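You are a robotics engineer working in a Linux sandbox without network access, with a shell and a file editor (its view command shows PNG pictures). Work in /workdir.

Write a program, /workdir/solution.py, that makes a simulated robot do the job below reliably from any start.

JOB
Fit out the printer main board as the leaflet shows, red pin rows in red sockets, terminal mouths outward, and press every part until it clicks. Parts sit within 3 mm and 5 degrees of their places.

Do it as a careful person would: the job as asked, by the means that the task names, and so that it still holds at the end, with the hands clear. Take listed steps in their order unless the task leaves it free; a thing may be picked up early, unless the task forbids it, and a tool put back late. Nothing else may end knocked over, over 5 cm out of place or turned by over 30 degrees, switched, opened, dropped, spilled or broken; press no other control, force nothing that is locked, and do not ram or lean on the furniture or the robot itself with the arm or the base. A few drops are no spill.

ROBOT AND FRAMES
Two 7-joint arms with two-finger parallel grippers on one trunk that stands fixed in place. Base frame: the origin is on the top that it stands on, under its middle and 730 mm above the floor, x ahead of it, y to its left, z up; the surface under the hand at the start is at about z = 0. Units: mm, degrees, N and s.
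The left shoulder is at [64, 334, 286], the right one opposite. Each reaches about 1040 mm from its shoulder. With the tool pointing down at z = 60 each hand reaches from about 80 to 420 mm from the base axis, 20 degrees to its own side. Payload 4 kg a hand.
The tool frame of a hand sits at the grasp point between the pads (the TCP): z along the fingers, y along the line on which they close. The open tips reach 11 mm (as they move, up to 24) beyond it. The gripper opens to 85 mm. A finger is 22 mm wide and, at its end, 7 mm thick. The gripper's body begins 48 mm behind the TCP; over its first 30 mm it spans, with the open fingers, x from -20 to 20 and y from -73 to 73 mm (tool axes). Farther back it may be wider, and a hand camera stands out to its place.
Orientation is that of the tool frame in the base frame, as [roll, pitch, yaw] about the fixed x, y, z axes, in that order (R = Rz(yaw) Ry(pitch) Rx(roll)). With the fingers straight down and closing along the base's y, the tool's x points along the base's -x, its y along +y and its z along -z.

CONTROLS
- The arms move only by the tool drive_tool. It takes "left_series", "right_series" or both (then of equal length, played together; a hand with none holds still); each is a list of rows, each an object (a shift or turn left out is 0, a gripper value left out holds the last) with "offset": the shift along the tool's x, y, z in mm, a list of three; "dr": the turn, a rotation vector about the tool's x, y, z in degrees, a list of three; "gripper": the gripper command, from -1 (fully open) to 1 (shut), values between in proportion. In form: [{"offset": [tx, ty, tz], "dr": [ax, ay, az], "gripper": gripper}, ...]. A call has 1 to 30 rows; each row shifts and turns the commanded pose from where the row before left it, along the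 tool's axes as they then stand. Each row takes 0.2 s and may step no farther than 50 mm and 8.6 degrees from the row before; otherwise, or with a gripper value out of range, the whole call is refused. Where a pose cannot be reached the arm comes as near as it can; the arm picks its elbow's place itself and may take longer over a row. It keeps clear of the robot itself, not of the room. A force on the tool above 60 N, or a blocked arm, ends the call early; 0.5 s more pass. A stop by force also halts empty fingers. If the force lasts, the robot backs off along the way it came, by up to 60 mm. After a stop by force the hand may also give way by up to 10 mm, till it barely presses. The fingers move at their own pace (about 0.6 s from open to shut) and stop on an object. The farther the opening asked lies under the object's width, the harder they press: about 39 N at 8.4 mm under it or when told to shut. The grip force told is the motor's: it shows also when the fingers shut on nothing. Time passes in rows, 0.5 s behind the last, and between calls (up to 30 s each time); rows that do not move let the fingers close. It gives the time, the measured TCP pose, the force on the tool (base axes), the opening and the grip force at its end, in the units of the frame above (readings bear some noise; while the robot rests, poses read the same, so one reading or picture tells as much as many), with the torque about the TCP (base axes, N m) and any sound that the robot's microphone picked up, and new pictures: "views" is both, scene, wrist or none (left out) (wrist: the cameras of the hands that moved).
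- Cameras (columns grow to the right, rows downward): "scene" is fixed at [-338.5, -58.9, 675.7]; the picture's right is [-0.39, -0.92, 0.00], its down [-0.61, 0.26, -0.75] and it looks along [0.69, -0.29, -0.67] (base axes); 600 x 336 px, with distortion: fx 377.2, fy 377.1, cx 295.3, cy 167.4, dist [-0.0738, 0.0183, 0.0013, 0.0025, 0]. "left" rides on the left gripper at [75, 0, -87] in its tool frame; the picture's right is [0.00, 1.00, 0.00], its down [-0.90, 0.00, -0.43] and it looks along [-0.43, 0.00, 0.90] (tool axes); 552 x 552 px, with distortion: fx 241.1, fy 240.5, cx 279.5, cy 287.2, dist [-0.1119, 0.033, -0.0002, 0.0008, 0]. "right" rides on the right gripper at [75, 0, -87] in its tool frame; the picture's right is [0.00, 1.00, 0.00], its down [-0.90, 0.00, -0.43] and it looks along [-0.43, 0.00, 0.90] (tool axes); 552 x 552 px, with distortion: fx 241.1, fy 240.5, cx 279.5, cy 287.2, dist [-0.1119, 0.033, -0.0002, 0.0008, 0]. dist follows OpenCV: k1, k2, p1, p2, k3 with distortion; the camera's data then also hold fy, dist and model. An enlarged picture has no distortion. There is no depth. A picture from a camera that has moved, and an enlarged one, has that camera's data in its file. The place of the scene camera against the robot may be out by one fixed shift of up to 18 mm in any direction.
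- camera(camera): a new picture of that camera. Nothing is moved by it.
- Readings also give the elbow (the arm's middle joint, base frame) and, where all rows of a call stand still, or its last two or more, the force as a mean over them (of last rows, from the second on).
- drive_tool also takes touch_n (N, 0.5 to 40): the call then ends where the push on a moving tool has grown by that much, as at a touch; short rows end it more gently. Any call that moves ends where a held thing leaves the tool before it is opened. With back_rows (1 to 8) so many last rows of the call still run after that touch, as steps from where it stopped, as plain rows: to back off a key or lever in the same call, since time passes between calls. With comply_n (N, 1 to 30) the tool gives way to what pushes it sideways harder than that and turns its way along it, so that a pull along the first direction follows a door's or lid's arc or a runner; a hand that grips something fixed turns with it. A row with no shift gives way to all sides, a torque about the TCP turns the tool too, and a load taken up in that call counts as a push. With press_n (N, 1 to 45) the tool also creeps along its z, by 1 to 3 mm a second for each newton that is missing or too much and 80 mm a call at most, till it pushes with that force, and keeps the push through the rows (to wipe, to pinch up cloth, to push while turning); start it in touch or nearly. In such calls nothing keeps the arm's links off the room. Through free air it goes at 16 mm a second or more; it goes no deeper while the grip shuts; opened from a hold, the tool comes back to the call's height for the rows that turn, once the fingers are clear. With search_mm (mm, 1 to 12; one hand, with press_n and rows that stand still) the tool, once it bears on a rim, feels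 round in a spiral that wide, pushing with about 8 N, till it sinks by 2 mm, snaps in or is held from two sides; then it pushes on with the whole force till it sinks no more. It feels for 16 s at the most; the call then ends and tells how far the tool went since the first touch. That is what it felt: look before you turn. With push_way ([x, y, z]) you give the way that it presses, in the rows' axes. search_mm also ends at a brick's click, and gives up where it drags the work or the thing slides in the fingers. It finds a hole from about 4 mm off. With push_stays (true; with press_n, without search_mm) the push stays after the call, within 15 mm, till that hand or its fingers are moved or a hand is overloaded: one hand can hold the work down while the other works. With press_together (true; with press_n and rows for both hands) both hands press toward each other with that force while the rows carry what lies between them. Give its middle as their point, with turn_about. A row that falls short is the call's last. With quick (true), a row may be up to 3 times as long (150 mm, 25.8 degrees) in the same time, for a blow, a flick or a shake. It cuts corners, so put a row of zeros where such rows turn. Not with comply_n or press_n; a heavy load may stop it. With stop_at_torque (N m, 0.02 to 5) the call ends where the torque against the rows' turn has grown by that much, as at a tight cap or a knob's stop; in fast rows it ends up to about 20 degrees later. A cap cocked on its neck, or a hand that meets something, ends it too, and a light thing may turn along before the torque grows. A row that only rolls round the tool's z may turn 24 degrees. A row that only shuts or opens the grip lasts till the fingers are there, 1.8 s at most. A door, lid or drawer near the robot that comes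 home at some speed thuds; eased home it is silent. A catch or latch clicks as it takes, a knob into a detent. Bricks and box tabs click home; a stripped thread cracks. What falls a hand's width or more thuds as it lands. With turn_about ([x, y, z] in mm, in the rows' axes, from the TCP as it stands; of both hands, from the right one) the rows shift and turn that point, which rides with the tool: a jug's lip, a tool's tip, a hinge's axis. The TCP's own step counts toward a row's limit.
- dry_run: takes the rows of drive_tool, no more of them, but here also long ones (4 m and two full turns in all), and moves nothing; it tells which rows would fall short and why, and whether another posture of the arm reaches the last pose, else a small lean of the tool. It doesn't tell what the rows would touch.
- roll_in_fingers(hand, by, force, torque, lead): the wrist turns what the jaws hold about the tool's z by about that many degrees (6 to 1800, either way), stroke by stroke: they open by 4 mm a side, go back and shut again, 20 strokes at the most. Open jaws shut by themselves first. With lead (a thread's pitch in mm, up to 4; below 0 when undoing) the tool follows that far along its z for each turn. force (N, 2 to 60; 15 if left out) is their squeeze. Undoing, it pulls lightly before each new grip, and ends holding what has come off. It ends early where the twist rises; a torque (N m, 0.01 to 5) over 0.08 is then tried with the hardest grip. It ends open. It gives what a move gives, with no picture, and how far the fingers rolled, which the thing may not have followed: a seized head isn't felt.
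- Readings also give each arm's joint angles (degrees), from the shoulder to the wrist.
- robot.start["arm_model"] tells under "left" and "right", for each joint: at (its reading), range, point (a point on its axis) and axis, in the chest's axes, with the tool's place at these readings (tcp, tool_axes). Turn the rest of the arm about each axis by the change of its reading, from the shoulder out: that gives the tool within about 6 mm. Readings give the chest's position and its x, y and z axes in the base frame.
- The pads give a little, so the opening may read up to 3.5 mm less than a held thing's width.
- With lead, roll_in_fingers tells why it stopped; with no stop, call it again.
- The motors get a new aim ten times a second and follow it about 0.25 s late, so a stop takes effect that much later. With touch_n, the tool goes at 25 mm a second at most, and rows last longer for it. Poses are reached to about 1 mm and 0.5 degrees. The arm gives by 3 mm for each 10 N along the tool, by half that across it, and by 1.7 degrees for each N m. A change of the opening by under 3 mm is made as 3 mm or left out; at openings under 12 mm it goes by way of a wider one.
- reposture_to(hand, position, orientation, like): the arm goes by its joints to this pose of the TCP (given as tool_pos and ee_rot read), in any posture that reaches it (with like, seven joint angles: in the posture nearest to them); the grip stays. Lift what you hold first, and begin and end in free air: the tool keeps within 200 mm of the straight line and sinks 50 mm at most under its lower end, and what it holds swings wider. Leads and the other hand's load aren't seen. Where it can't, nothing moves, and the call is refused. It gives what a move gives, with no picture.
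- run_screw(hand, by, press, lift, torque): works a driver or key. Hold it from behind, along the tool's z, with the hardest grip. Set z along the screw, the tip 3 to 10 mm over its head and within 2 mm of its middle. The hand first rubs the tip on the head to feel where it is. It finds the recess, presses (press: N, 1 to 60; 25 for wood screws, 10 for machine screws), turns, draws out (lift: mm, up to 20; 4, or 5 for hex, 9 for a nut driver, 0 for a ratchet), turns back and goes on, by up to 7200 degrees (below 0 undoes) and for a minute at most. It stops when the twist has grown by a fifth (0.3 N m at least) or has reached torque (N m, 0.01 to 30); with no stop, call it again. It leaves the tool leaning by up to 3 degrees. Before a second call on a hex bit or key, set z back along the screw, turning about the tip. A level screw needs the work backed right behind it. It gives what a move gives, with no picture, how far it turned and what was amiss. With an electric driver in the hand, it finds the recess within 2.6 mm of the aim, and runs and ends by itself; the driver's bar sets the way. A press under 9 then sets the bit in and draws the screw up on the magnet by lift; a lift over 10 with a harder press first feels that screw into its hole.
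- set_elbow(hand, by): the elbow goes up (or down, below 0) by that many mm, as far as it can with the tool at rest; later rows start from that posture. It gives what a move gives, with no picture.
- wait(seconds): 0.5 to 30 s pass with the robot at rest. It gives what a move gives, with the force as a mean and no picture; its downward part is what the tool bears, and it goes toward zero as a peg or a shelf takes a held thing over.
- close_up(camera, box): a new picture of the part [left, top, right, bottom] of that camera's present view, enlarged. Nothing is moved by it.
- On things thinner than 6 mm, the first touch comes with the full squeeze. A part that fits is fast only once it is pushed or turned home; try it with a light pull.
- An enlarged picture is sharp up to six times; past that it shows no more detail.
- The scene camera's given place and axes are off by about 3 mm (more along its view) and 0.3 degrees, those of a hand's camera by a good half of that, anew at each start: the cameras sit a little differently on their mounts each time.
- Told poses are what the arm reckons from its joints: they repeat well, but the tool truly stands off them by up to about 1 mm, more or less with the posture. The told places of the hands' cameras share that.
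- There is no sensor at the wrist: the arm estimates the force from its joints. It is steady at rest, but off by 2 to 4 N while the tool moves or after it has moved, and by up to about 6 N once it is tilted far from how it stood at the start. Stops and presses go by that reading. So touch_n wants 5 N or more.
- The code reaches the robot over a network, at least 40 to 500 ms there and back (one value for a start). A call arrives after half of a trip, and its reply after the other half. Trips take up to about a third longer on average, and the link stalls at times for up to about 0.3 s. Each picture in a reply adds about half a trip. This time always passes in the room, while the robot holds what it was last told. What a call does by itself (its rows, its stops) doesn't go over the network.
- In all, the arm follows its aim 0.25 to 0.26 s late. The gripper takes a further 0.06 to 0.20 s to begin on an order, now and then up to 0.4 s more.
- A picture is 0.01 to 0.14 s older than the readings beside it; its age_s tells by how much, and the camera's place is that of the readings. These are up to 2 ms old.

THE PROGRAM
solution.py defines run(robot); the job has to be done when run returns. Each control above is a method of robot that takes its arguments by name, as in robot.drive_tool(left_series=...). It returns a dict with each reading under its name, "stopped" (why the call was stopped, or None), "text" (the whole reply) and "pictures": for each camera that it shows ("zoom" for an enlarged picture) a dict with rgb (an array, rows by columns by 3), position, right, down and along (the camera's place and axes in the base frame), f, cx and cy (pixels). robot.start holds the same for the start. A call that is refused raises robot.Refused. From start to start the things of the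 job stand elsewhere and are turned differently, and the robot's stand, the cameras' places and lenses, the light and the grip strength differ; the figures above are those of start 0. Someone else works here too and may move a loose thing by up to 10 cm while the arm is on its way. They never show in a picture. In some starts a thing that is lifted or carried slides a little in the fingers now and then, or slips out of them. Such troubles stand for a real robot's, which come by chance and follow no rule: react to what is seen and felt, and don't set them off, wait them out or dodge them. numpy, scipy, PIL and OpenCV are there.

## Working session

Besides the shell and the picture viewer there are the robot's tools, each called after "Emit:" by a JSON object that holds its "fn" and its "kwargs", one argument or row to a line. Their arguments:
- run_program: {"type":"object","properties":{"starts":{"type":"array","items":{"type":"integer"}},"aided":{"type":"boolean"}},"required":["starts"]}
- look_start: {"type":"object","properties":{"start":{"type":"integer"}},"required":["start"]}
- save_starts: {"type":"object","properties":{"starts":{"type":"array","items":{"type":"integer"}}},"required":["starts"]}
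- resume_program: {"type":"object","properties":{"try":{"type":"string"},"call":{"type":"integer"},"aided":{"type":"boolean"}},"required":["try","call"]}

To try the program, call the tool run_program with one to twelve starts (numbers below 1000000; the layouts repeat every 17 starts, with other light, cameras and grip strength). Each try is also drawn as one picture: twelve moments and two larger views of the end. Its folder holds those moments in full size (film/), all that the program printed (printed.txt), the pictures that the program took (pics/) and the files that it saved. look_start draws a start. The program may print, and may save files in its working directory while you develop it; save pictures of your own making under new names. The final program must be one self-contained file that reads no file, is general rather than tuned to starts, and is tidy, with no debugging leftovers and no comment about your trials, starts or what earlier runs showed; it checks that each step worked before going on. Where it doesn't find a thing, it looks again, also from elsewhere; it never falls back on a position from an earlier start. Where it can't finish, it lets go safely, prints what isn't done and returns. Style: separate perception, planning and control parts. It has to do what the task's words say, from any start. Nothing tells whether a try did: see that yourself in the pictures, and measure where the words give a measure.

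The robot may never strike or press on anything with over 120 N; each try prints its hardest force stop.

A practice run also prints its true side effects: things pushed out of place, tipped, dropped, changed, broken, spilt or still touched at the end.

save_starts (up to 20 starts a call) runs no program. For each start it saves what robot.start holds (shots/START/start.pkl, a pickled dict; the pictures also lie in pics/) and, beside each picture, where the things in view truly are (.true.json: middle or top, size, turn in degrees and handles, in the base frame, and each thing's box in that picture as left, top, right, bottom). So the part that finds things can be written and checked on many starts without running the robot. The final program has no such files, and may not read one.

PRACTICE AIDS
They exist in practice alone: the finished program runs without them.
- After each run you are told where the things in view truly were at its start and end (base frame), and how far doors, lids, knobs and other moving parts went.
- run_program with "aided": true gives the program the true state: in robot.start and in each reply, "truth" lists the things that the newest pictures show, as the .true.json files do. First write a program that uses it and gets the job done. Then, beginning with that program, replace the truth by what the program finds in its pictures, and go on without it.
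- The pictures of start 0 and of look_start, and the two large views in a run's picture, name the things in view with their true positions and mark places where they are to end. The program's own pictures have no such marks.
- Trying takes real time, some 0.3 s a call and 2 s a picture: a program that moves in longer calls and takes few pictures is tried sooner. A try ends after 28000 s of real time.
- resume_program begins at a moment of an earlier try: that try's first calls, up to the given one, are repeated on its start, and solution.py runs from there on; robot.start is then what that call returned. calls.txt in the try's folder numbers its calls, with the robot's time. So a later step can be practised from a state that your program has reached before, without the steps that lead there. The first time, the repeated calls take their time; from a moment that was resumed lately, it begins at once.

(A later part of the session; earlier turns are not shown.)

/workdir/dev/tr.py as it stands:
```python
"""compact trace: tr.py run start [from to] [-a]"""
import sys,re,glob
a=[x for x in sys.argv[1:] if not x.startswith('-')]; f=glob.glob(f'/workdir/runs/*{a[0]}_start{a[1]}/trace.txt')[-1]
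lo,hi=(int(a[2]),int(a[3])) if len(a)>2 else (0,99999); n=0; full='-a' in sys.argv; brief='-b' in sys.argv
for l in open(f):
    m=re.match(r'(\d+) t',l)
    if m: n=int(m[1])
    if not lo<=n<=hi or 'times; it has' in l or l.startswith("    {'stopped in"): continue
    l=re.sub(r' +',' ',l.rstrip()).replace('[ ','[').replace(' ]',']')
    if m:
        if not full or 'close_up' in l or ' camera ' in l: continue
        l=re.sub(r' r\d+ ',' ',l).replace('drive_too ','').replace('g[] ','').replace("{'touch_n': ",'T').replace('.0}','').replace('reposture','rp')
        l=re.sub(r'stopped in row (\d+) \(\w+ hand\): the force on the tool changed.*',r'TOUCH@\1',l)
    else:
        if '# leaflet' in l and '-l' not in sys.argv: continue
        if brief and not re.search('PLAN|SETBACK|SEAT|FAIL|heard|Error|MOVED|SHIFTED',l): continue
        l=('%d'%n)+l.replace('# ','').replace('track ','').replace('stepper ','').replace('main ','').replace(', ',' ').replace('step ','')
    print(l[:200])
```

Emit:
{"fn": "run_program", "kwargs": {
  "starts": [28,32,23,25,26,27,29,50,47,45,49,1],
  "aided": true
}}

```text
start 28: the program ran to its end; ended at 1811 s after 880 calls; force stops 0; side effects: none; picture: runs/024_start28/film.png
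truly, at the start (base frame, mm): printer main board middle [279.0, -194.0, 39.0], turned 133.0 degrees; stepper driver middle [144.0, 36.0, 9.0], turned 67.0 degrees; stepper driver middle [137.0, -27.0, 19.0], turned -58.0 degrees; stepper driver middle [184.0, -115.0, 19.0], turned 0.0 degrees; stepper driver middle [124.0, -134.0, 19.0], turned -46.0 degrees; stepper driver middle [175.0, -44.0, 19.0], turned -124.0 degrees; radio module middle [165.0, -279.0, 19.0], turned 30.0 degrees; board fuse middle [204.0, -256.0, 14.0], turned 31.0 degrees; board fuse middle [207.0, -382.0, 2.0], turned -158.0 degrees; terminal block middle [226.0, -337.0, 19.0], turned -75.0 degrees; terminal block middle [332.0, -293.0, 19.0], turned 30.0 degrees; fan bridge middle [81.0, -180.0, 26.0], turned -45.0 degrees; driver fan middle [233.0, -439.0, 7.0], turned -176.0 degrees; main board leaflet middle [457.0, -101.0, 133.0], turned -45.0 degrees; small work board middle [248.0, -247.0, 11.0], turned -45.0 degrees
truly, at the end (base frame, mm): printer main board middle [280.0, -199.0, 39.0], turned 133.0 degrees; stepper driver middle [230.0, -180.0, 36.0], turned 133.0 degrees; stepper driver middle [279.0, -233.0, 36.0], turned 133.0 degrees; stepper driver middle [263.0, -215.0, 36.0], turned 133.0 degrees; stepper driver middle [295.0, -250.0, 36.0], turned 133.0 degrees; stepper driver middle [246.0, -197.0, 36.0], turned 132.0 degrees; radio module middle [331.0, -216.0, 31.0], turned 133.0 degrees; board fuse middle [298.0, -190.0, 33.0], turned 133.0 degrees; board fuse middle [280.0, -170.0, 33.0], turned 133.0 degrees; terminal block middle [304.0, -166.0, 34.0], turned 133.0 degrees; terminal block middle [270.0, -137.0, 34.0], turned 133.0 degrees; fan bridge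 middle [263.0, -214.0, 65.0], turned -47.0 degrees; driver fan middle [233.0, -439.0, 7.0], turned -176.0 degrees; main board leaflet middle [457.0, -101.0, 133.0], turned -45.0 degrees
Setback: a move of the left arm ended early: stopped (left hand): the held thing left the tool.
Setback: a move of the right arm ended early: stopped (right hand): the held thing left the tool.
Setback: there is no room to put the orange terminal as it is held.
Setback: the fan bridge has slid in the fingers.
Setback: the fan bridge has slid in the fingers.
ed = self.drive(rows[first:first + 30], **options)
  File "/workdir/dev/lib.py", line 2219, in drive
    return self.link.call("drive_tool", **{f"{self.name}_series": rows}, **options)["stopped"]
           ~~~~~~~~~~~~~~^^^^^^^^^^^^^^^^^^^^^^^^^^^^^^^^^^^^^^^^^^^^^^^^^^^^^^^^^^
  File "/workdir/dev/log.py", line 12, in call2
    r=call(c,**k); s.n+=1
  File "/workdir/dev/log.py", line 28, in call2
    if time.time()-s.t0>s.limit: s.limit=1e9; raise TimeoutError('real time limit')
                                              ^^^^^^^^^^^^^^^^^^^^^^^^^^^^^^^^^^^^^
TimeoutError: real time limit

Not fitted: fan bridge, fan.
layout None calls 873 t 1811 cpu 221 real 6868

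start 32: the program ran to its end; ended at 1601 s after 722 calls; force stops 0; side effects: none; picture: runs/024_start32/film.png
truly, at the start (base frame, mm): printer main board middle [263.0, -249.0, 39.0], turned -45.0 degrees; stepper driver middle [111.0, -40.0, 19.0], turned -4.0 degrees; stepper driver middle [159.0, 20.0, 7.0], turned 13.0 degrees; stepper driver middle [275.0, -112.0, 11.0], turned 44.0 degrees; stepper driver middle [174.0, -104.0, 19.0], turned 37.0 degrees; stepper driver middle [86.0, -87.0, 19.0], turned -55.0 degrees; radio module middle [173.0, -41.0, 19.0], turned 116.0 degrees; board fuse middle [401.0, -226.0, 2.0], turned 20.0 degrees; board fuse middle [366.0, -372.0, 14.0], turned 20.0 degrees; terminal block middle [341.0, -200.0, 19.0], turned 104.0 degrees; terminal block middle [218.0, -434.0, 7.0], turned -83.0 degrees; fan bridge middle [81.0, -180.0, 26.0], turned -45.0 degrees; driver fan middle [280.0, -482.0, 7.0], turned 18.0 degrees; main board leaflet middle [510.0, -177.0, 133.0], turned -46.0 degrees; small work board middle [248.0, -247.0, 11.0], turned -45.0 degrees
truly, at the end (base frame, mm): printer main board middle [263.0, -249.0, 39.0], turned -45.0 degrees; stepper driver middle [263.0, -215.0, 36.0], turned -45.0 degrees; stepper driver middle [297.0, -250.0, 36.0], turned -45.0 degrees; stepper driver middle [314.0, -267.0, 36.0], turned -45.0 degrees; stepper driver middle [247.0, -198.0, 36.0], turned -45.0 degrees; stepper driver middle [280.0, -233.0, 36.0], turned -45.0 degrees; radio module middle [212.0, -234.0, 31.0], turned -45.0 degrees; board fuse middle [246.0, -259.0, 33.0], turned 135.0 degrees; board fuse middle [265.0, -279.0, 33.0], turned -45.0 degrees; terminal block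 middle [240.0, -283.0, 34.0], turned -45.0 degrees; terminal block middle [276.0, -310.0, 34.0], turned -45.0 degrees; fan bridge middle [280.0, -233.0, 61.0], turned 135.0 degrees; driver fan middle [280.0, -233.0, 68.0], turned 45.0 degrees
Setback: the red fuse did not come along with the finger tips.
All parts are fitted.
layout None calls 717 t 1601 cpu 265 real 6293

start 23: the program ran to its end; ended at 1517 s after 623 calls; force stops 0; side effects: none; picture: runs/024_start23/film.png
truly, at the start (base frame, mm): printer main board middle [263.0, -249.0, 39.0], turned -45.0 degrees; stepper driver middle [139.0, -290.0, 19.0], turned 81.0 degrees; stepper driver middle [122.0, 8.0, 12.0], turned 142.0 degrees; stepper driver middle [176.0, -67.0, 19.0], turned -75.0 degrees; stepper driver middle [143.0, -147.0, 19.0], turned -57.0 degrees; stepper driver middle [276.0, -131.0, 19.0], turned 54.0 degrees; radio module middle [183.0, -120.0, 19.0], turned -59.0 degrees; board fuse middle [399.0, -353.0, 14.0], turned -160.0 degrees; board fuse middle [343.0, -171.0, 2.0], turned 116.0 degrees; terminal block middle [262.0, -426.0, 14.0], turned 100.0 degrees; terminal block middle [230.0, -356.0, 19.0], turned -29.0 degrees; fan bridge middle [81.0, -180.0, 26.0], turned -45.0 degrees; driver fan middle [357.0, -326.0, 19.0], turned 63.0 degrees; main board leaflet middle [445.0, -79.0, 133.0], turned -49.0 degrees; small work board middle [247.0, -247.0, 11.0], turned -45.0 degrees
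truly, at the end (base frame, mm): printer main board middle [264.0, -249.0, 39.0], turned -45.0 degrees; stepper driver middle [264.0, -215.0, 36.0], turned -45.0 degrees; stepper driver middle [247.0, -198.0, 36.0], turned -45.0 degrees; stepper driver middle [281.0, -232.0, 36.0], turned -45.0 degrees; stepper driver middle [298.0, -249.0, 36.0], turned -45.0 degrees; stepper driver middle [315.0, -266.0, 36.0], turned -45.0 degrees; radio module middle [212.0, -234.0, 31.0], turned -45.0 degrees; board fuse middle [247.0, -259.0, 33.0], turned -45.0 degrees; board fuse middle [266.0, -278.0, 34.0], turned -45.0 degrees; terminal block middle [241.0, -283.0, 34.0], turned -44.0 degrees; terminal block middle [277.0, -310.0, 34.0], turned -45.0 degrees; fan bridge middle [281.0, -232.0, 61.0], turned -45.0 degrees; driver fan middle [281.0, -232.0, 68.0], turned 45.0 degrees; main board leaflet middle [445.0, -79.0, 133.0], turned -49.0 degrees
Setback: something is in the way to the yellow fuse.
All parts are fitted.
layout None calls 616 t 1517 cpu 194 real 6188

start 25: the program ran to its end; ended at 1561 s after 642 calls; force stops 0; side effects: none; picture: runs/024_start25/film.png
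truly, at the start (base frame, mm): printer main board middle [263.0, -249.0, 39.0], turned -45.0 degrees; stepper driver middle [189.0, -93.0, 19.0], turned -18.0 degrees; stepper driver middle [122.0, -10.0, 19.0], turned 30.0 degrees; stepper driver middle [307.0, -129.0, 11.0], turned -8.0 degrees; stepper driver middle [213.0, -131.0, 19.0], turned -147.0 degrees; radio module middle [143.0, -127.0, 19.0], turned -75.0 degrees; board fuse middle [384.0, -254.0, 14.0], turned 124.0 degrees; board fuse middle [236.0, -352.0, 14.0], turned 156.0 degrees; terminal block middle [366.0, -305.0, 19.0], turned 141.0 degrees; terminal block middle [181.0, -398.0, 7.0], turned -79.0 degrees; fan bridge middle [81.0, -180.0, 26.0], turned -45.0 degrees; driver fan middle [301.0, -399.0, 19.0], turned -7.0 degrees; main board leaflet middle [477.0, -117.0, 133.0], turned -42.0 degrees; small work board middle [248.0, -247.0, 11.0], turned -45.0 degrees
truly, at the end (base frame, mm): printer main board middle [262.0, -250.0, 39.0], turned -46.0 degrees; stepper driver middle [262.0, -216.0, 36.0], turned -46.0 degrees; stepper driver middle [245.0, -199.0, 36.0], turned -46.0 degrees; stepper driver middle [279.0, -233.0, 36.0], turned -46.0 degrees; stepper driver middle [295.0, -250.0, 36.0], turned -46.0 degrees; stepper driver middle [312.0, -268.0, 36.0], turned -46.0 degrees; radio module middle [210.0, -235.0, 31.0], turned -45.0 degrees; board fuse middle [245.0, -260.0, 33.0], turned -46.0 degrees; board fuse middle [264.0, -279.0, 33.0], turned -46.0 degrees; terminal block middle [239.0, -284.0, 34.0], turned -45.0 degrees; terminal block middle [274.0, -311.0, 34.0], turned -44.0 degrees; fan bridge middle [279.0, -233.0, 61.0], turned 134.0 degrees; driver fan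 middle [279.0, -233.0, 68.0], turned 44.0 degrees; main board leaflet middle [477.0, -117.0, 133.0], turned -42.0 degrees
All parts are fitted.
layout None calls 637 t 1561 cpu 206 real 6050

start 26: the program ran to its end; ended at 1470 s after 691 calls; force stops 0; side effects: none; picture: runs/024_start26/film.png
truly, at the start (base frame, mm): printer main board middle [263.0, -249.0, 39.0], turned -45.0 degrees; stepper driver middle [133.0, -66.0, 19.0], turned 25.0 degrees; stepper driver middle [155.0, -43.0, 19.0], turned 134.0 degrees; stepper driver middle [288.0, -139.0, 19.0], turned -94.0 degrees; stepper driver middle [96.0, -113.0, 19.0], turned 154.0 degrees; stepper driver middle [171.0, 24.0, 7.0], turned 8.0 degrees; radio module middle [163.0, -156.0, 19.0], turned -45.0 degrees; board fuse middle [255.0, -401.0, 14.0], turned -11.0 degrees; board fuse middle [161.0, -356.0, 2.0], turned -98.0 degrees; terminal block middle [448.0, -307.0, 19.0], turned 171.0 degrees; terminal block middle [201.0, -337.0, 19.0], turned -176.0 degrees; fan bridge middle [81.0, -180.0, 26.0], turned -45.0 degrees; driver fan middle [339.0, -368.0, 19.0], turned -131.0 degrees; main board leaflet middle [390.0, -11.0, 133.0], turned -39.0 degrees; small work board middle [248.0, -247.0, 11.0], turned -45.0 degrees
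truly, at the end (base frame, mm): printer main board middle [278.0, -234.0, 38.0], turned -55.0 degrees; stepper driver middle [298.0, -220.0, 36.0], turned -55.0 degrees; stepper driver middle [312.0, -240.0, 36.0], turned -55.0 degrees; stepper driver middle [270.0, -181.0, 36.0], turned -55.0 degrees; stepper driver middle [284.0, -201.0, 36.0], turned -55.0 degrees; stepper driver middle [326.0, -259.0, 36.0], turned -55.0 degrees; radio module middle [230.0, -211.0, 31.0], turned -55.0 degrees; board fuse middle [260.0, -241.0, 33.0], turned -55.0 degrees; board fuse middle [276.0, -263.0, 33.0], turned -55.0 degrees; terminal block middle [250.0, -264.0, 34.0], turned -55.0 degrees; terminal block middle [281.0, -296.0, 34.0], turned -55.0 degrees; fan bridge middle [298.0, -220.0, 61.0], turned 125.0 degrees; driver fan middle [298.0, -220.0, 68.0], turned -145.0 degrees; main board leaflet middle [407.0, -50.0, 139.0], turned -30.0 degrees
Setback: the main board is not where it was.
All parts are fitted.
layout None calls 682 t 1470 cpu 192 real 5938

start 27: the program ran to its end; ended at 1429 s after 689 calls; force stops 0; side effects: none; picture: runs/024_start27/film.png
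truly, at the start (base frame, mm): printer main board middle [263.0, -249.0, 39.0], turned -45.0 degrees; stepper driver middle [149.0, -166.0, 19.0], turned 72.0 degrees; stepper driver middle [164.0, -274.0, 19.0], turned 14.0 degrees; stepper driver middle [250.0, -69.0, 7.0], turned -90.0 degrees; stepper driver middle [262.0, -123.0, 19.0], turned -98.0 degrees; stepper driver middle [222.0, -31.0, 7.0], turned 0.0 degrees; radio module middle [121.0, 7.0, 12.0], turned -44.0 degrees; board fuse middle [309.0, -185.0, 14.0], turned 106.0 degrees; board fuse middle [388.0, -328.0, 14.0], turned -21.0 degrees; terminal block middle [323.0, -410.0, 19.0], turned -15.0 degrees; terminal block middle [335.0, -160.0, 7.0], turned 138.0 degrees; fan bridge middle [81.0, -180.0, 26.0], turned -45.0 degrees; driver fan middle [252.0, -395.0, 19.0], turned 118.0 degrees; main board leaflet middle [425.0, -51.0, 133.0], turned -42.0 degrees; small work board middle [248.0, -247.0, 11.0], turned -45.0 degrees
truly, at the end (base frame, mm): printer main board middle [265.0, -251.0, 39.0], turned -45.0 degrees; stepper driver middle [248.0, -200.0, 36.0], turned -45.0 degrees; stepper driver middle [265.0, -217.0, 36.0], turned -45.0 degrees; stepper driver middle [316.0, -267.0, 36.0], turned -45.0 degrees; stepper driver middle [282.0, -234.0, 36.0], turned -45.0 degrees; stepper driver middle [299.0, -250.0, 36.0], turned -45.0 degrees; radio module middle [213.0, -236.0, 31.0], turned -45.0 degrees; board fuse middle [249.0, -261.0, 33.0], turned -45.0 degrees; board fuse middle [268.0, -280.0, 33.0], turned -45.0 degrees; terminal block middle [243.0, -285.0, 34.0], turned -45.0 degrees; terminal block middle [278.0, -311.0, 34.0], turned -45.0 degrees; fan bridge middle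 [282.0, -234.0, 61.0], turned 135.0 degrees; driver fan middle [282.0, -234.0, 68.0], turned -135.0 degrees; main board leaflet middle [425.0, -51.0, 133.0], turned -42.0 degrees
Setback: there is no room to put the orange terminal as it is held.
All parts are fitted.
layout None calls 685 t 1429 cpu 204 real 5740

start 29: the program ran to its end; ended at 1264 s after 610 calls; force stops 0; side effects: none; picture: runs/024_start29/film.png
truly, at the start (base frame, mm): printer main board middle [263.0, -249.0, 39.0], turned -45.0 degrees; stepper driver middle [136.0, -166.0, 19.0], turned -34.0 degrees; stepper driver middle [148.0, -2.0, 19.0], turned -148.0 degrees; stepper driver middle [243.0, -52.0, 9.0], turned 27.0 degrees; stepper driver middle [33.0, -206.0, 11.0], turned -136.0 degrees; stepper driver middle [131.0, -117.0, 23.0], turned -45.0 degrees; radio module middle [172.0, -71.0, 19.0], turned -168.0 degrees; board fuse middle [267.0, -464.0, 2.0], turned 97.0 degrees; board fuse middle [274.0, -385.0, 14.0], turned 95.0 degrees; terminal block middle [403.0, -271.0, 19.0], turned -60.0 degrees; terminal block middle [171.0, -302.0, 19.0], turned -91.0 degrees; fan bridge middle [81.0, -180.0, 26.0], turned -45.0 degrees; driver fan middle [177.0, -390.0, 7.0], turned 29.0 degrees; main board leaflet middle [464.0, -85.0, 133.0], turned -42.0 degrees
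truly, at the end (base frame, mm): printer main board middle [264.0, -252.0, 39.0], turned -45.0 degrees; stepper driver middle [314.0, -269.0, 36.0], turned -45.0 degrees; stepper driver middle [281.0, -235.0, 36.0], turned -45.0 degrees; stepper driver middle [264.0, -218.0, 36.0], turned -45.0 degrees; stepper driver middle [298.0, -252.0, 36.0], turned -45.0 degrees; stepper driver middle [247.0, -201.0, 36.0], turned -45.0 degrees; radio module middle [212.0, -237.0, 31.0], turned -46.0 degrees; board fuse middle [246.0, -262.0, 33.0], turned -45.0 degrees; board fuse middle [266.0, -281.0, 33.0], turned -45.0 degrees; terminal block middle [241.0, -286.0, 34.0], turned -45.0 degrees; terminal block middle [276.0, -313.0, 34.0], turned -46.0 degrees; fan bridge middle [281.0, -235.0, 61.0], turned 134.0 degrees; driver fan middle [281.0, -235.0, 68.0], turned -46.0 degrees; main board leaflet middle [464.0, -85.0, 133.0], turned -42.0 degrees
All parts are fitted.
layout None calls 608 t 1264 cpu 168 real 5018

start 50: the program ran to its end; ended at 1685 s after 780 calls; force stops 0; side effects: none; picture: runs/024_start50/film.png
truly, at the start (base frame, mm): printer main board middle [203.0, -421.0, 33.0], turned 134.0 degrees; stepper driver middle [178.0, -31.0, 19.0], turned -152.0 degrees; stepper driver middle [105.0, -57.0, 19.0], turned -8.0 degrees; stepper driver middle [142.0, -74.0, 19.0], turned -147.0 degrees; stepper driver middle [252.0, -126.0, 19.0], turned -35.0 degrees; stepper driver middle [139.0, 45.0, 9.0], turned 112.0 degrees; radio module middle [206.0, -177.0, 19.0], turned -122.0 degrees; board fuse middle [372.0, -324.0, 14.0], turned -54.0 degrees; board fuse middle [334.0, -239.0, 14.0], turned 125.0 degrees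; terminal block middle [228.0, -281.0, 19.0], turned 39.0 degrees; terminal block middle [469.0, -299.0, 12.0], turned 32.0 degrees; fan bridge middle [81.0, -180.0, 26.0], turned -45.0 degrees; driver fan middle [302.0, -366.0, 19.0], turned -107.0 degrees; main board leaflet middle [443.0, -95.0, 133.0], turned -45.0 degrees
truly, at the end (base frame, mm): printer main board middle [206.0, -428.0, 33.0], turned 135.0 degrees; stepper driver middle [172.0, -427.0, 27.0], turned 135.0 degrees; stepper driver middle [223.0, -478.0, 27.0], turned 135.0 degrees; stepper driver middle [189.0, -444.0, 27.0], turned 135.0 degrees; radio module middle [258.0, -442.0, 29.0], turned 135.0 degrees; board fuse middle [223.0, -418.0, 30.0], turned -45.0 degrees; board fuse middle [204.0, -398.0, 30.0], turned -45.0 degrees; terminal block middle [229.0, -393.0, 33.0], turned 135.0 degrees; terminal block middle [193.0, -367.0, 33.0], turned -45.0 degrees; fan bridge middle [187.0, -446.0, 52.0], turned -45.0 degrees; driver fan middle [186.0, -447.0, 59.0], turned -136.0 degrees; main board leaflet middle [443.0, -95.0, 133.0], turned -45.0 degrees
Setback: there is no room to put the orange terminal as it is held.
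All parts are fitted.
layout None calls 768 t 1685 cpu 177 real 6480

start 47: the program ran to its end; ended at 1840 s after 787 calls; force stops 0; side effects: none; picture: runs/024_start47/film.png
truly, at the start (base frame, mm): printer main board middle [234.0, -451.0, 33.0], turned -41.0 degrees; stepper driver middle [165.0, 12.0, 11.0], turned 44.0 degrees; stepper driver middle [303.0, -151.0, 19.0], turned 64.0 degrees; stepper driver middle [178.0, -263.0, 19.0], turned -67.0 degrees; stepper driver middle [60.0, -223.0, 11.0], turned 98.0 degrees; radio module middle [215.0, -92.0, 19.0], turned -78.0 degrees; board fuse middle [250.0, -308.0, 14.0], turned -102.0 degrees; board fuse middle [320.0, -243.0, 14.0], turned -39.0 degrees; terminal block middle [368.0, -256.0, 19.0], turned 2.0 degrees; terminal block middle [165.0, -344.0, 7.0], turned -177.0 degrees; fan bridge middle [85.0, -176.0, 26.0], turned -45.0 degrees; driver fan middle [293.0, -370.0, 19.0], turned -145.0 degrees; main board leaflet middle [422.0, -82.0, 133.0], turned -46.0 degrees; small work board middle [251.0, -244.0, 11.0], turned -45.0 degrees
truly, at the end (base frame, mm): printer main board middle [234.0, -454.0, 27.0], turned -42.0 degrees; stepper driver middle [214.0, -404.0, 24.0], turned -42.0 degrees; stepper driver middle [250.0, -436.0, 24.0], turned -42.0 degrees; stepper driver middle [232.0, -420.0, 24.0], turned -42.0 degrees; stepper driver middle [286.0, -468.0, 24.0], turned -42.0 degrees; stepper driver middle [268.0, -452.0, 24.0], turned -42.0 degrees; radio module middle [181.0, -442.0, 19.0], turned -42.0 degrees; board fuse middle [218.0, -465.0, 21.0], turned -42.0 degrees; board fuse middle [238.0, -483.0, 21.0], turned -42.0 degrees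; terminal block middle [213.0, -489.0, 22.0], turned -41.0 degrees; terminal block middle [165.0, -344.0, 7.0], turned -177.0 degrees; fan bridge middle [86.0, -178.0, 26.0], turned -44.0 degrees; driver fan middle [297.0, -368.0, 19.0], turned -144.0 degrees; main board leaflet middle [422.0, -82.0, 133.0], turned -46.0 degrees
Setback: the stepper driver is not where it was.
Setback: the main board is not where it was.
Setback: the main board is not where it was.
(place, radius), self.other(arm)
                  ~~~~~~~~^^^^^^^^^^^^^^^
  File "/workdir/dev/lib.py", line 2306, in look
    picture = self.link.call("close_up", camera=self.name, box=box)["pictures"]["zoom"]
              ~~~~~~~~~~~~~~^^^^^^^^^^^^^^^^^^^^^^^^^^^^^^^^^^^^^^^
  File "/workdir/dev/log.py", line 12, in call2
    r=call(c,**k); s.n+=1
  File "/workdir/dev/log.py", line 28, in call2
    if time.time()-s.t0>s.limit: s.limit=1e9; raise TimeoutError('real time limit')
                                              ^^^^^^^^^^^^^^^^^^^^^^^^^^^^^^^^^^^^^
TimeoutError: real time limit

Not fitted: green terminal, orange terminal, fan bridge, fan.
layout None calls 783 t 1840 cpu 290 real 6819

start 45: the program ran to its end; ended at 1580 s after 661 calls; force stops 0; side effects: none; picture: runs/024_start45/film.png
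truly, at the start (base frame, mm): printer main board middle [279.0, -194.0, 39.0], turned 133.0 degrees; stepper driver middle [144.0, 36.0, 9.0], turned 67.0 degrees; stepper driver middle [137.0, -27.0, 19.0], turned -58.0 degrees; stepper driver middle [184.0, -115.0, 19.0], turned 0.0 degrees; stepper driver middle [124.0, -134.0, 19.0], turned -46.0 degrees; stepper driver middle [175.0, -45.0, 19.0], turned -124.0 degrees; radio module middle [165.0, -279.0, 19.0], turned 30.0 degrees; board fuse middle [204.0, -256.0, 14.0], turned 31.0 degrees; board fuse middle [207.0, -382.0, 2.0], turned -158.0 degrees; terminal block middle [226.0, -337.0, 19.0], turned -75.0 degrees; terminal block middle [332.0, -293.0, 19.0], turned 30.0 degrees; fan bridge middle [81.0, -180.0, 26.0], turned -45.0 degrees; driver fan middle [233.0, -439.0, 7.0], turned -176.0 degrees; main board leaflet middle [457.0, -102.0, 133.0], turned -45.0 degrees; small work board middle [247.0, -247.0, 11.0], turned -45.0 degrees
truly, at the end (base frame, mm): printer main board middle [280.0, -195.0, 39.0], turned 132.0 degrees; stepper driver middle [246.0, -193.0, 36.0], turned 132.0 degrees; stepper driver middle [262.0, -211.0, 36.0], turned 132.0 degrees; stepper driver middle [294.0, -247.0, 36.0], turned 132.0 degrees; stepper driver middle [278.0, -229.0, 36.0], turned 132.0 degrees; radio module middle [330.0, -213.0, 31.0], turned 132.0 degrees; board fuse middle [298.0, -187.0, 33.0], turned 132.0 degrees; board fuse middle [280.0, -166.0, 33.0], turned 132.0 degrees; terminal block middle [304.0, -163.0, 34.0], turned 132.0 degrees; terminal block middle [271.0, -134.0, 34.0], turned 131.0 degrees; fan bridge middle [262.0, -211.0, 61.0], turned -48.0 degrees; driver fan middle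 [262.0, -211.0, 68.0], turned -138.0 degrees; main board leaflet middle [457.0, -102.0, 133.0], turned -45.0 degrees
All parts are fitted.
layout None calls 657 t 1579 cpu 199 real 6332

start 49: the program ran to its end; ended at 1150 s after 506 calls; force stops 0; side effects: none; picture: runs/024_start49/film.png
truly, at the start (base frame, mm): printer main board middle [263.0, -249.0, 39.0], turned -45.0 degrees; stepper driver middle [111.0, -40.0, 19.0], turned -4.0 degrees; stepper driver middle [159.0, 20.0, 7.0], turned 13.0 degrees; stepper driver middle [275.0, -112.0, 11.0], turned 44.0 degrees; stepper driver middle [174.0, -104.0, 19.0], turned 37.0 degrees; stepper driver middle [86.0, -87.0, 19.0], turned -55.0 degrees; radio module middle [173.0, -41.0, 19.0], turned 116.0 degrees; board fuse middle [401.0, -226.0, 2.0], turned 20.0 degrees; board fuse middle [366.0, -372.0, 14.0], turned 20.0 degrees; terminal block middle [341.0, -200.0, 19.0], turned 104.0 degrees; terminal block middle [217.0, -434.0, 7.0], turned -83.0 degrees; fan bridge middle [81.0, -180.0, 26.0], turned -45.0 degrees; driver fan middle [280.0, -482.0, 7.0], turned 18.0 degrees; main board leaflet middle [510.0, -177.0, 133.0], turned -46.0 degrees; small work board middle [247.0, -247.0, 11.0], turned -45.0 degrees
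truly, at the end (base frame, mm): printer main board middle [263.0, -250.0, 39.0], turned -45.0 degrees; stepper driver middle [263.0, -217.0, 36.0], turned -45.0 degrees; stepper driver middle [297.0, -250.0, 36.0], turned -45.0 degrees; stepper driver middle [314.0, -267.0, 36.0], turned -45.0 degrees; stepper driver middle [246.0, -200.0, 36.0], turned -45.0 degrees; stepper driver middle [280.0, -233.0, 36.0], turned -45.0 degrees; radio module middle [211.0, -236.0, 31.0], turned -45.0 degrees; board fuse middle [401.0, -226.0, 2.0], turned 20.0 degrees; board fuse middle [366.0, -372.0, 14.0], turned 20.0 degrees; terminal block middle [341.0, -200.0, 19.0], turned 104.0 degrees; terminal block middle [217.0, -434.0, 7.0], turned -83.0 degrees; fan bridge middle [81.0, -180.0, 26.0], turned -45.0 degrees; driver fan middle [280.0, -482.0, 7.0], turned 18.0 degrees
Setback: a move of the left arm ended early: stopped (left hand): the held thing left the tool.
Setback: there is no way to take the red fuse.
Setback: there is no way to take the red fuse.
Setback: there is no way to take the red fuse.
Setback: there is no way to take the red fuse.
Setback: there is no way to take the red fuse.
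Setback: there is no way to take the red fuse.
Setback: there is no way to take the red fuse.
Setback: there is no way to take the red fuse.
Setback: there is no way to take the red fuse.
Setback: there is no way to take the red fuse.
Setback: there is no way to take the red fuse.
Setback: there is no way to take the red fuse.
Not fitted: red fuse, yellow fuse, green terminal, orange terminal, fan bridge, fan.
layout None calls 506 t 1150 cpu 223 real 4618

start 1: the program ran to its end; ended at 226 s after 99 calls; force stops 0; side effects: none; picture: runs/024_start1/film.png
truly, at the start (base frame, mm): printer main board middle [263.0, -249.0, 39.0], turned -45.0 degrees; stepper driver middle [160.0, -295.0, 19.0], turned -112.0 degrees; stepper driver middle [90.0, -81.0, 19.0], turned 109.0 degrees; stepper driver middle [183.0, -9.0, 11.0], turned 34.0 degrees; stepper driver middle [288.0, -144.0, 19.0], turned 103.0 degrees; stepper driver middle [234.0, -95.0, 19.0], turned -78.0 degrees; radio module middle [216.0, -134.0, 19.0], turned -135.0 degrees; board fuse middle [445.0, -253.0, 2.0], turned -31.0 degrees; board fuse middle [393.0, -329.0, 14.0], turned -134.0 degrees; terminal block middle [209.0, -350.0, 19.0], turned -18.0 degrees; terminal block middle [352.0, -223.0, 19.0], turned -87.0 degrees; fan bridge middle [81.0, -180.0, 26.0], turned -45.0 degrees; driver fan middle [277.0, -406.0, 19.0], turned -94.0 degrees; main board leaflet middle [420.0, -48.0, 133.0], turned -50.0 degrees; small work board middle [248.0, -247.0, 11.0], turned -45.0 degrees
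truly, at the end (base frame, mm): printer main board middle [264.0, -249.0, 39.0], turned -45.0 degrees; stepper driver middle [160.0, -296.0, 19.0], turned -112.0 degrees; stepper driver middle [183.0, -9.0, 11.0], turned 34.0 degrees; stepper driver middle [246.0, -198.0, 36.0], turned -45.0 degrees; stepper driver middle [234.0, -96.0, 19.0], turned -78.0 degrees; radio module middle [212.0, -234.0, 31.0], turned -45.0 degrees; board fuse middle [445.0, -253.0, 2.0], turned -31.0 degrees; board fuse middle [393.0, -329.0, 14.0], turned -134.0 degrees; terminal block middle [209.0, -350.0, 19.0], turned -18.0 degrees; terminal block middle [352.0, -223.0, 19.0], turned -87.0 degrees; fan bridge middle [81.0, -180.0, 26.0], turned -45.0 degrees; driver fan middle [277.0, -406.0, 19.0], turned -94.0 degrees; main board leaflet middle [420.0, -48.0, 133.0], turned -50.0 degrees
Setback: the main board is not where it was.
Not fitted: stepper driver, stepper driver, stepper driver, stepper driver, red fuse, yellow fuse, green terminal, orange terminal, fan bridge, fan.
layout 1 calls 99 t 226 cpu 21 real 1214
```

```bash
cd /workdir; cat dev/t51.log; python3 dev/tr.py 024 50 | grep -i "orange" | cut -c1-170
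```

```text
layout 0 board [362.  11.  12.] yaw -0 foot [406. 171. 110.]
  80 .     .     .     .     7    
  40 .     .     .     .     .    
   0 .     .     .     .     .    
 -40 .     .     .     .     .    
 -80 8     08    .     .     .    
layout 3 board [363.  10.  12.] yaw -0 foot [425. 138. 110.]
  80 x     x     x     x     x    
  40 .     .     .     .     .    
   0 .     .     .     .     .    
 -40 .     .     .     .     .    
 -80 8     08    .     .     .    
layout 5 board [362.  10.  12.] yaw -0 foot [353. 158. 110.]
  80 .     .     .     .     7    
  40 .     .     .     .     .    
   0 .     .     .     .     .    
 -40 .     .     .     .     .    
 -80 8     08    .     .     .    
layout 11 board [335.  60.  12.] yaw 177 foot [397. 156. 110.]
  80 x     x     x     x     x    
  40 .     .     .     .     .    
   0 .     .     .     .     .    
 -40 .     .     .     .     .    
 -80 0     .     4     .     .    
layout 9 board [361.  10.  12.] yaw 0 foot [278. 172. 110.]
  80 .     .     .     .     .    
  40 .     .     .     .     .    
   0 .     .     .     .     .    
 -40 .     .     .     .     .    
 -80 8     08    .     .     .    
layout 16 board [ 442. -150.    7.] yaw 179 foot [382. 151. 110.]
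  80 4     4     .     .     .    
  40 x     x     .     .     .    
   0 x     x     .     .     .    
 -40 x     x     .     .     .    
 -80 x     x     .     .     .    
96 rec orange terminal 2 [539. 120. 16.] m 0.98 s 0.70 True err [0.1 0.57 1.05] tilt 132/132
545 PLAN orange terminal orange terminal t132 r w13 s128 5>-38 [588 12] c22.8 [543. 121. 13.] 3s
551 orange terminal m 1.00 s 0.67 [-0.08 -0.39 -0.33] [-0.2 -0.9 0.5] err [-0.43 0.65 1.1] tilt 133/132 pre [0.1 0.57 1.05] tilt 132/132
559 orange terminal m 1.00 s 0.74 [0.15 -0.13 0.24] [0.2 0.5 -0.1] err [-0.32 2.01 1.38] tilt 90/88 pre [-0.2 1.74 1.14] tilt 90/88
565 orange terminal m 0.99 s 0.69 [0.34 0.2 1.19] [0.4 -0.0 -0.1] err [-0.27 2.24 0.24] tilt 90/90 pre [-0.6 1.09 -0.09] tilt 90/90
566 PLAN orange terminal orange terminal t90 l w13 s45 45>-45 [422 22] c13.0 [582. 22. 19.] 1s
573 orange terminal m 0.99 s 0.88 [0.25 -0.3 -1.41] [-0.2 -0.2 0.5] err [-0.76 0.89 0.12] tilt 90/90 pre [-0.27 2.24 -0.09] tilt 90/90
583 orange terminal m 0.97 s 0.78 [1.07 -0.22 -0.32] [0.2 -5.7 0.0] err [-0.27 1.28 0.17] tilt 6/1 pre [-0.43 1.06 0.55] tilt 0/1
583 SETBACK there is no room to put the orange terminal as it is held
593 SETBACK there is no room to put the orange terminal as it is held
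605 rec orange terminal 2 [582. 21. 16.] m 0.98 s 0.83 True err [0.38 1.41 0.03] tilt 90/90
606 PLAN orange terminal orange terminal t90 l w13 s45 45>-45 [542 1] c12.8 [582. 22. 19.] 1s
612 orange terminal m 0.99 s 0.88 [-0.21 0.63 -0.11] [0.6 0.1 -0.3] err [-0.16 1.39 0.1] tilt 90/90 pre [0.38 1.41 -0.09] tilt 90/90
619 orange terminal m 0.99 s 0.73 [0.23 0.42 0.31] [0.6 -0.9 0.6] err [-0.69 1.3 1.17] tilt 1/0 pre [-0.99 1.42 0.87] tilt 0/0
625 orange terminal m 0.98 s 0.88 [1.06 -0.08 0.43] [0.1 0.3 0.0] err [-0.92 -0.04 -0.07] tilt 0/0 pre [-0.64 1.04 -0.5] tilt 0/0
626 PLAN orange terminal orange terminal t0 l w14 s23 -22>-15 board c5.9 [542. 1. 23.] 1s
629 orange terminal m 0.90 s 0.59 [-1.57 0.67 0.07] [1.1 -0.0 -0.8] err [-0.2 1.44 -0.43] tilt 1/0 pre [-0.92 -0.04 -0.5] tilt 0/0
638 orange terminal m 0.87 s 0.57 [-0.28 -0.19 0.13] [-1.9 0.4 -0.1] err [-0.97 0.16 0.06] tilt 9/8 pre [-1. 0.43 -0.04] tilt 7/8
652 orange terminal m 0.84 s 0.23 [0.44 -2.48 2.17] [-5.4 -0.5 0.1] err [0.01 1.17 1.1] tilt 8/7 pre [-0.69 -0.08 -1.1] tilt 3/7
662 orange terminal m 0.84 s 0.23 [-0.2 -0.91 1.07] [-1.3 -0.3 1.2] err [0.83 1.52 1.29] tilt 8/7 pre [0.29 1.29 0.15] tilt 6/7
665 orange terminal m 0.86 s 0.46 [1.14 -0.21 1.02] [-0.5 -4.3 0.1] err [0.13 1.26 -0.24] tilt 9/7 pre [0.38 1. -1.24] tilt 7/7
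683 orange terminal m 0.87 s 0.52 [-1.03 -0.23 0.06] [-0.6 3.2 -0.2] err [0.33 0.79 0.74] tilt 8/7 pre [-0.06 1.03 0.68] tilt 7/7
701 orange terminal m 0.86 s 0.51 [0.99 -0.24 0.87] [-0.6 -3.1 0.4] err [0.38 1.75 0.56] tilt 8/7 pre [0.66 1.43 -0.3] tilt 7/7
701 SEAT orange terminal True
```

```bash
cd /workdir; for s in 26 47; do echo == $s; python3 dev/tr.py 024 $s -b | cut -c1-150 | grep -v "SEAT\|'snap'"; done; grep -h "LEAFLET" runs/024_*/trace.txt
```

```text
== 26
115 PLAN driver driver t104 l w20 s105 1>1 [231 86] c23.4 [302. 106. 19.] 4s
131 PLAN driver driver t104 l w20 s60 -44>54 [223 78] c14.2 [223. 79. 19.] 2s
150 PLAN driver driver t0 l w13 s0 -0>0 board c2.6 [222. 77. 23.] 0s
173 PLAN driver driver t104 l w20 s105 1>1 [231 86] c23.4 [148. -13. 19.] 2s
189 PLAN driver driver t104 l w20 s60 -44>54 [223 78] c14.4 [223. 79. 19.] 2s
208 PLAN driver driver t0 l w13 s0 -0>0 board c2.6 [223. 76. 23.] 0s
231 PLAN driver driver t104 l w20 s90 -14>-14 [114 14] c23.8 [140. 46. 19.] 2s
247 PLAN driver driver t104 l w20 s45 59>-33 [225 77] c14.7 [123. 17. 19.] 2s
265 PLAN driver driver t0 l w13 s0 -0>0 board c2.4 [224. 77. 23.] 0s
276 board m 0.41 s 0.04 FAIL [0.59 -0.99 -0.12] [0.1 -0.5 -0.1] err [-15.59 -14.82 -0.89] tilt 1/0 pre [-15.11 -13.82 -0.76] tilt 0/0
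276 SETBACK the board is not where it was
284 SETBACK the board is not where it was
291 SHIFTED m 0.82 s 0.48 err [-0.58 0.07 -0.26] tilt 1/0 pre err [-15.11 -13.82 -0.76] tilt 0/0
300 PLAN driver driver t0 l w13 s0 0>-0 board c3.5 [225. 76. 23.] 0s
323 PLAN driver driver t104 l w20 s105 -1>-1 [136 31] c23.3 [140. 79. 19.] 2s
342 PLAN driver driver t104 l w20 s60 -44>54 [144 39] c13.7 [143. 39. 19.] 2s
359 PLAN driver driver t0 l w13 s0 0>-0 board c2.9 [145. 40. 23.] 0s
381 PLAN driver driver t104 l ROUGH tl12 w30 s110 -12>-12 [166 89] c38.4 [103. 137. 7.] 2s
397 LEAFLET MOVED 0.04 ref 0.72 [294. 172. 0.] [341. 164. 0.] 9.000000000000146
397 PLAN driver driver t104 l w20 s105 1>1 [154 84] c23.0 [164. 79. 19.] 1s
413 PLAN driver driver t104 l w20 s68 -37>62 [242 78] c15.2 [162. 79. 19.] 2s
432 PLAN driver driver t0 l w13 s0 0>-0 board c2.9 [243. 78. 23.] 0s
456 PLAN radio module radio module t0 l w34 s0 -0>-0 board c2.9 [225. 4. 19.] 1s
476 PLAN red fuse red fuse t87 r w19 s30 57>-30 board c13.6 [464. -104. 14.] 2s
506 PLAN yellow fuse yellow fuse t87 r w19 s120 -33>-27 [563 -71] c31.9 [366. -138. 2.] 3s
523 PLAN yellow fuse yellow fuse t87 r w19 s23 64>-22 board c13.3 [564. -80. 14.] 1s
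550 PLAN green terminal green terminal t90 l w24 s53 37>-47 [204 -1] c11.4 [534. 100. 18.] 3s
570 PLAN green terminal green terminal t0 l w24 s0 -0>0 board c2.3 [204. -1. 23.] 0s
592 PLAN orange terminal orange terminal t90 l w14 s53 -37>47 [403 -80] c10.5 [381. -97. 18.] 3s
610 PLAN orange terminal orange terminal t0 l w13 s0 -0>0 board c2.2 [403. -80. 23.] 0s
630 LEAFLET MOVED 0.55 ref 0.72 [341. 164. 0.] [343. 169. 0.] 0.7500000000020839
630 PLAN fan bridge fan bridge t0 l w48 s0 0>0 board c2.6 [185. -71. 25.] 1s
657 PLAN fan fan t0 r w40 s0 -0>0 ridge c3.7 [501. -20. 19.] 2s
== 47
118 PLAN driver driver t58 l w13 s60 -2>-48 [127 88] c15.9 [109. 126. 12.] 4s
142 PLAN driver driver t0 r w13 s23 -22>-23 board c6.4 [126. 88. 23.] 1s
166 PLAN driver driver t104 r w20 s53 52>-41 [546 5] c23.8 [312. -60. 19.] 2s
187 PLAN driver driver t0 r w13 s15 -15>-16 board c4.6 [546. 5. 23.] 1s
207 PLAN driver driver t104 l w20 s105 -1>-1 [334 92] c24.8 [322. 107. 19.] 2s
213 driver m 0.24 s 0.05 FAIL [0.27 -2.69 0.89] [-3.3 -0.1 1.5] err [-7.48 -10.43 8.16] tilt 104/179 pre [-6.03 -12.15 8.14] tilt 104/179
213 SETBACK the driver is not where it was
222 PLAN driver driver t180 l w20 s180 -0>64 [575 9] c30.3 [317. 120. 11.] 3s
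241 PLAN driver driver t104 r w13 s38 67>-38 [584 6] c15.0 [582. 7. 19.] 1s
260 PLAN driver driver t0 r w13 s8 7>10 board c4.3 [585. 6. 23.] 1s
279 PLAN driver driver t104 l ROUGH tl-0 w26 s103 -24>-24 [169 37] c36.7 [175. -140. 7.] 6s
300 PLAN driver driver t104 l w20 s105 -1>-1 [315 64] c24.4 [165. 27. 19.] 2s
316 PLAN driver driver t104 r w20 s60 -44>54 [584 -33] c15.6 [305. 67. 19.] 4s
337 PLAN driver driver t0 r w13 s8 -7>-9 board c3.8 [584. -32. 23.] 0s
357 PLAN driver driver t180 l ROUGH tl12 w26 s163 -17>-17 [265 27] c37.9 [201. -115. 11.] 4s
376 PLAN driver driver t180 l w15 s150 30>-43 [295 64] c23.6 [264. 26. 23.] 1s
397 PLAN driver driver t107 r w15 s53 55>-47 [585 5] c14.6 [305. 67. 21.] 2s
421 PLAN driver driver t0 r w13 s0 0>-7 board c3.7 [586. 5. 23.] 0s
443 PLAN radio module radio module t0 l w26 s0 0>-0 [225 87] c12.8 [218. 87. 19.] 4s
462 PLAN radio module radio module t0 r w34 s23 22>23 board c6.9 [225. 88. 19.] 1s
488 PLAN red fuse red fuse t87 l w19 s82 4>-2 [393 -37] c26.0 [396. -41. 14.] 2s
508 PLAN red fuse red fuse t87 l w19 s30 57>-23 board c14.4 [383. -33. 14.] 0s
532 PLAN yellow fuse yellow fuse t87 l w19 s82 -4>2 [375 28] c26.0 [399. 55. 14.] 2s
548 PLAN yellow fuse yellow fuse t87 r w19 s30 57>-24 board c14.4 [385. 26. 14.] 1s
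578 PLAN green terminal green terminal t90 r w24 s45 45>-45 [405 87] c12.4 [442. 79. 18.] 4s
597 PLAN green terminal green terminal t0 r w24 s15 -15>-22 board c5.4 [404. 87. 23.] 1s
618 board m 0.66 s 0.13 FAIL [0.35 -0.21 -1.63] [-0.0 1.6 -0.9] err [0.92 0.78 5.11] tilt 7/0 pre [0.09 1.51 6.75] tilt 7/0
618 SETBACK the board is not where it was
618 SETBACK the board is not where it was
625 SHIFTED m 0.66 s 0.32 err [-0.84 -1.44 4.46] tilt 6/0 pre err [0.09 1.51 6.75] tilt 7/0
751 PLAN green terminal green terminal t0 r w24 s30 -30>-36 board c8.5 [497. -195. 23.] 1s
764 board m 0.30 s 0.03 FAIL [-0.05 -0.96 0.74] [-0.7 0.1 -0.3] err [43.68 72.04 -28.88] tilt 6/7 pre [44.16 72.56 -29.54] tilt 6/7
764 SETBACK the board is not where it was
773 SETBACK the board is not where it was
780 SHIFTED m 0.69 s 0.42 err [-0.33 -0.77 0.59] tilt 2/0 pre err [-0.84 -1.44 4.46] tilt 6/0
782 if time.time()-s.t0>s.limit: s.limit=1e9; raise TimeoutError('real time limit')
782TimeoutError: real time limit
  # LEAFLET MOVED 0.04 ref 0.72 [294. 172.   0.] [341. 164.   0.] 9.000000000000146
  # LEAFLET MOVED 0.55 ref 0.72 [341. 164.   0.] [343. 169.   0.] 0.7500000000020839
```

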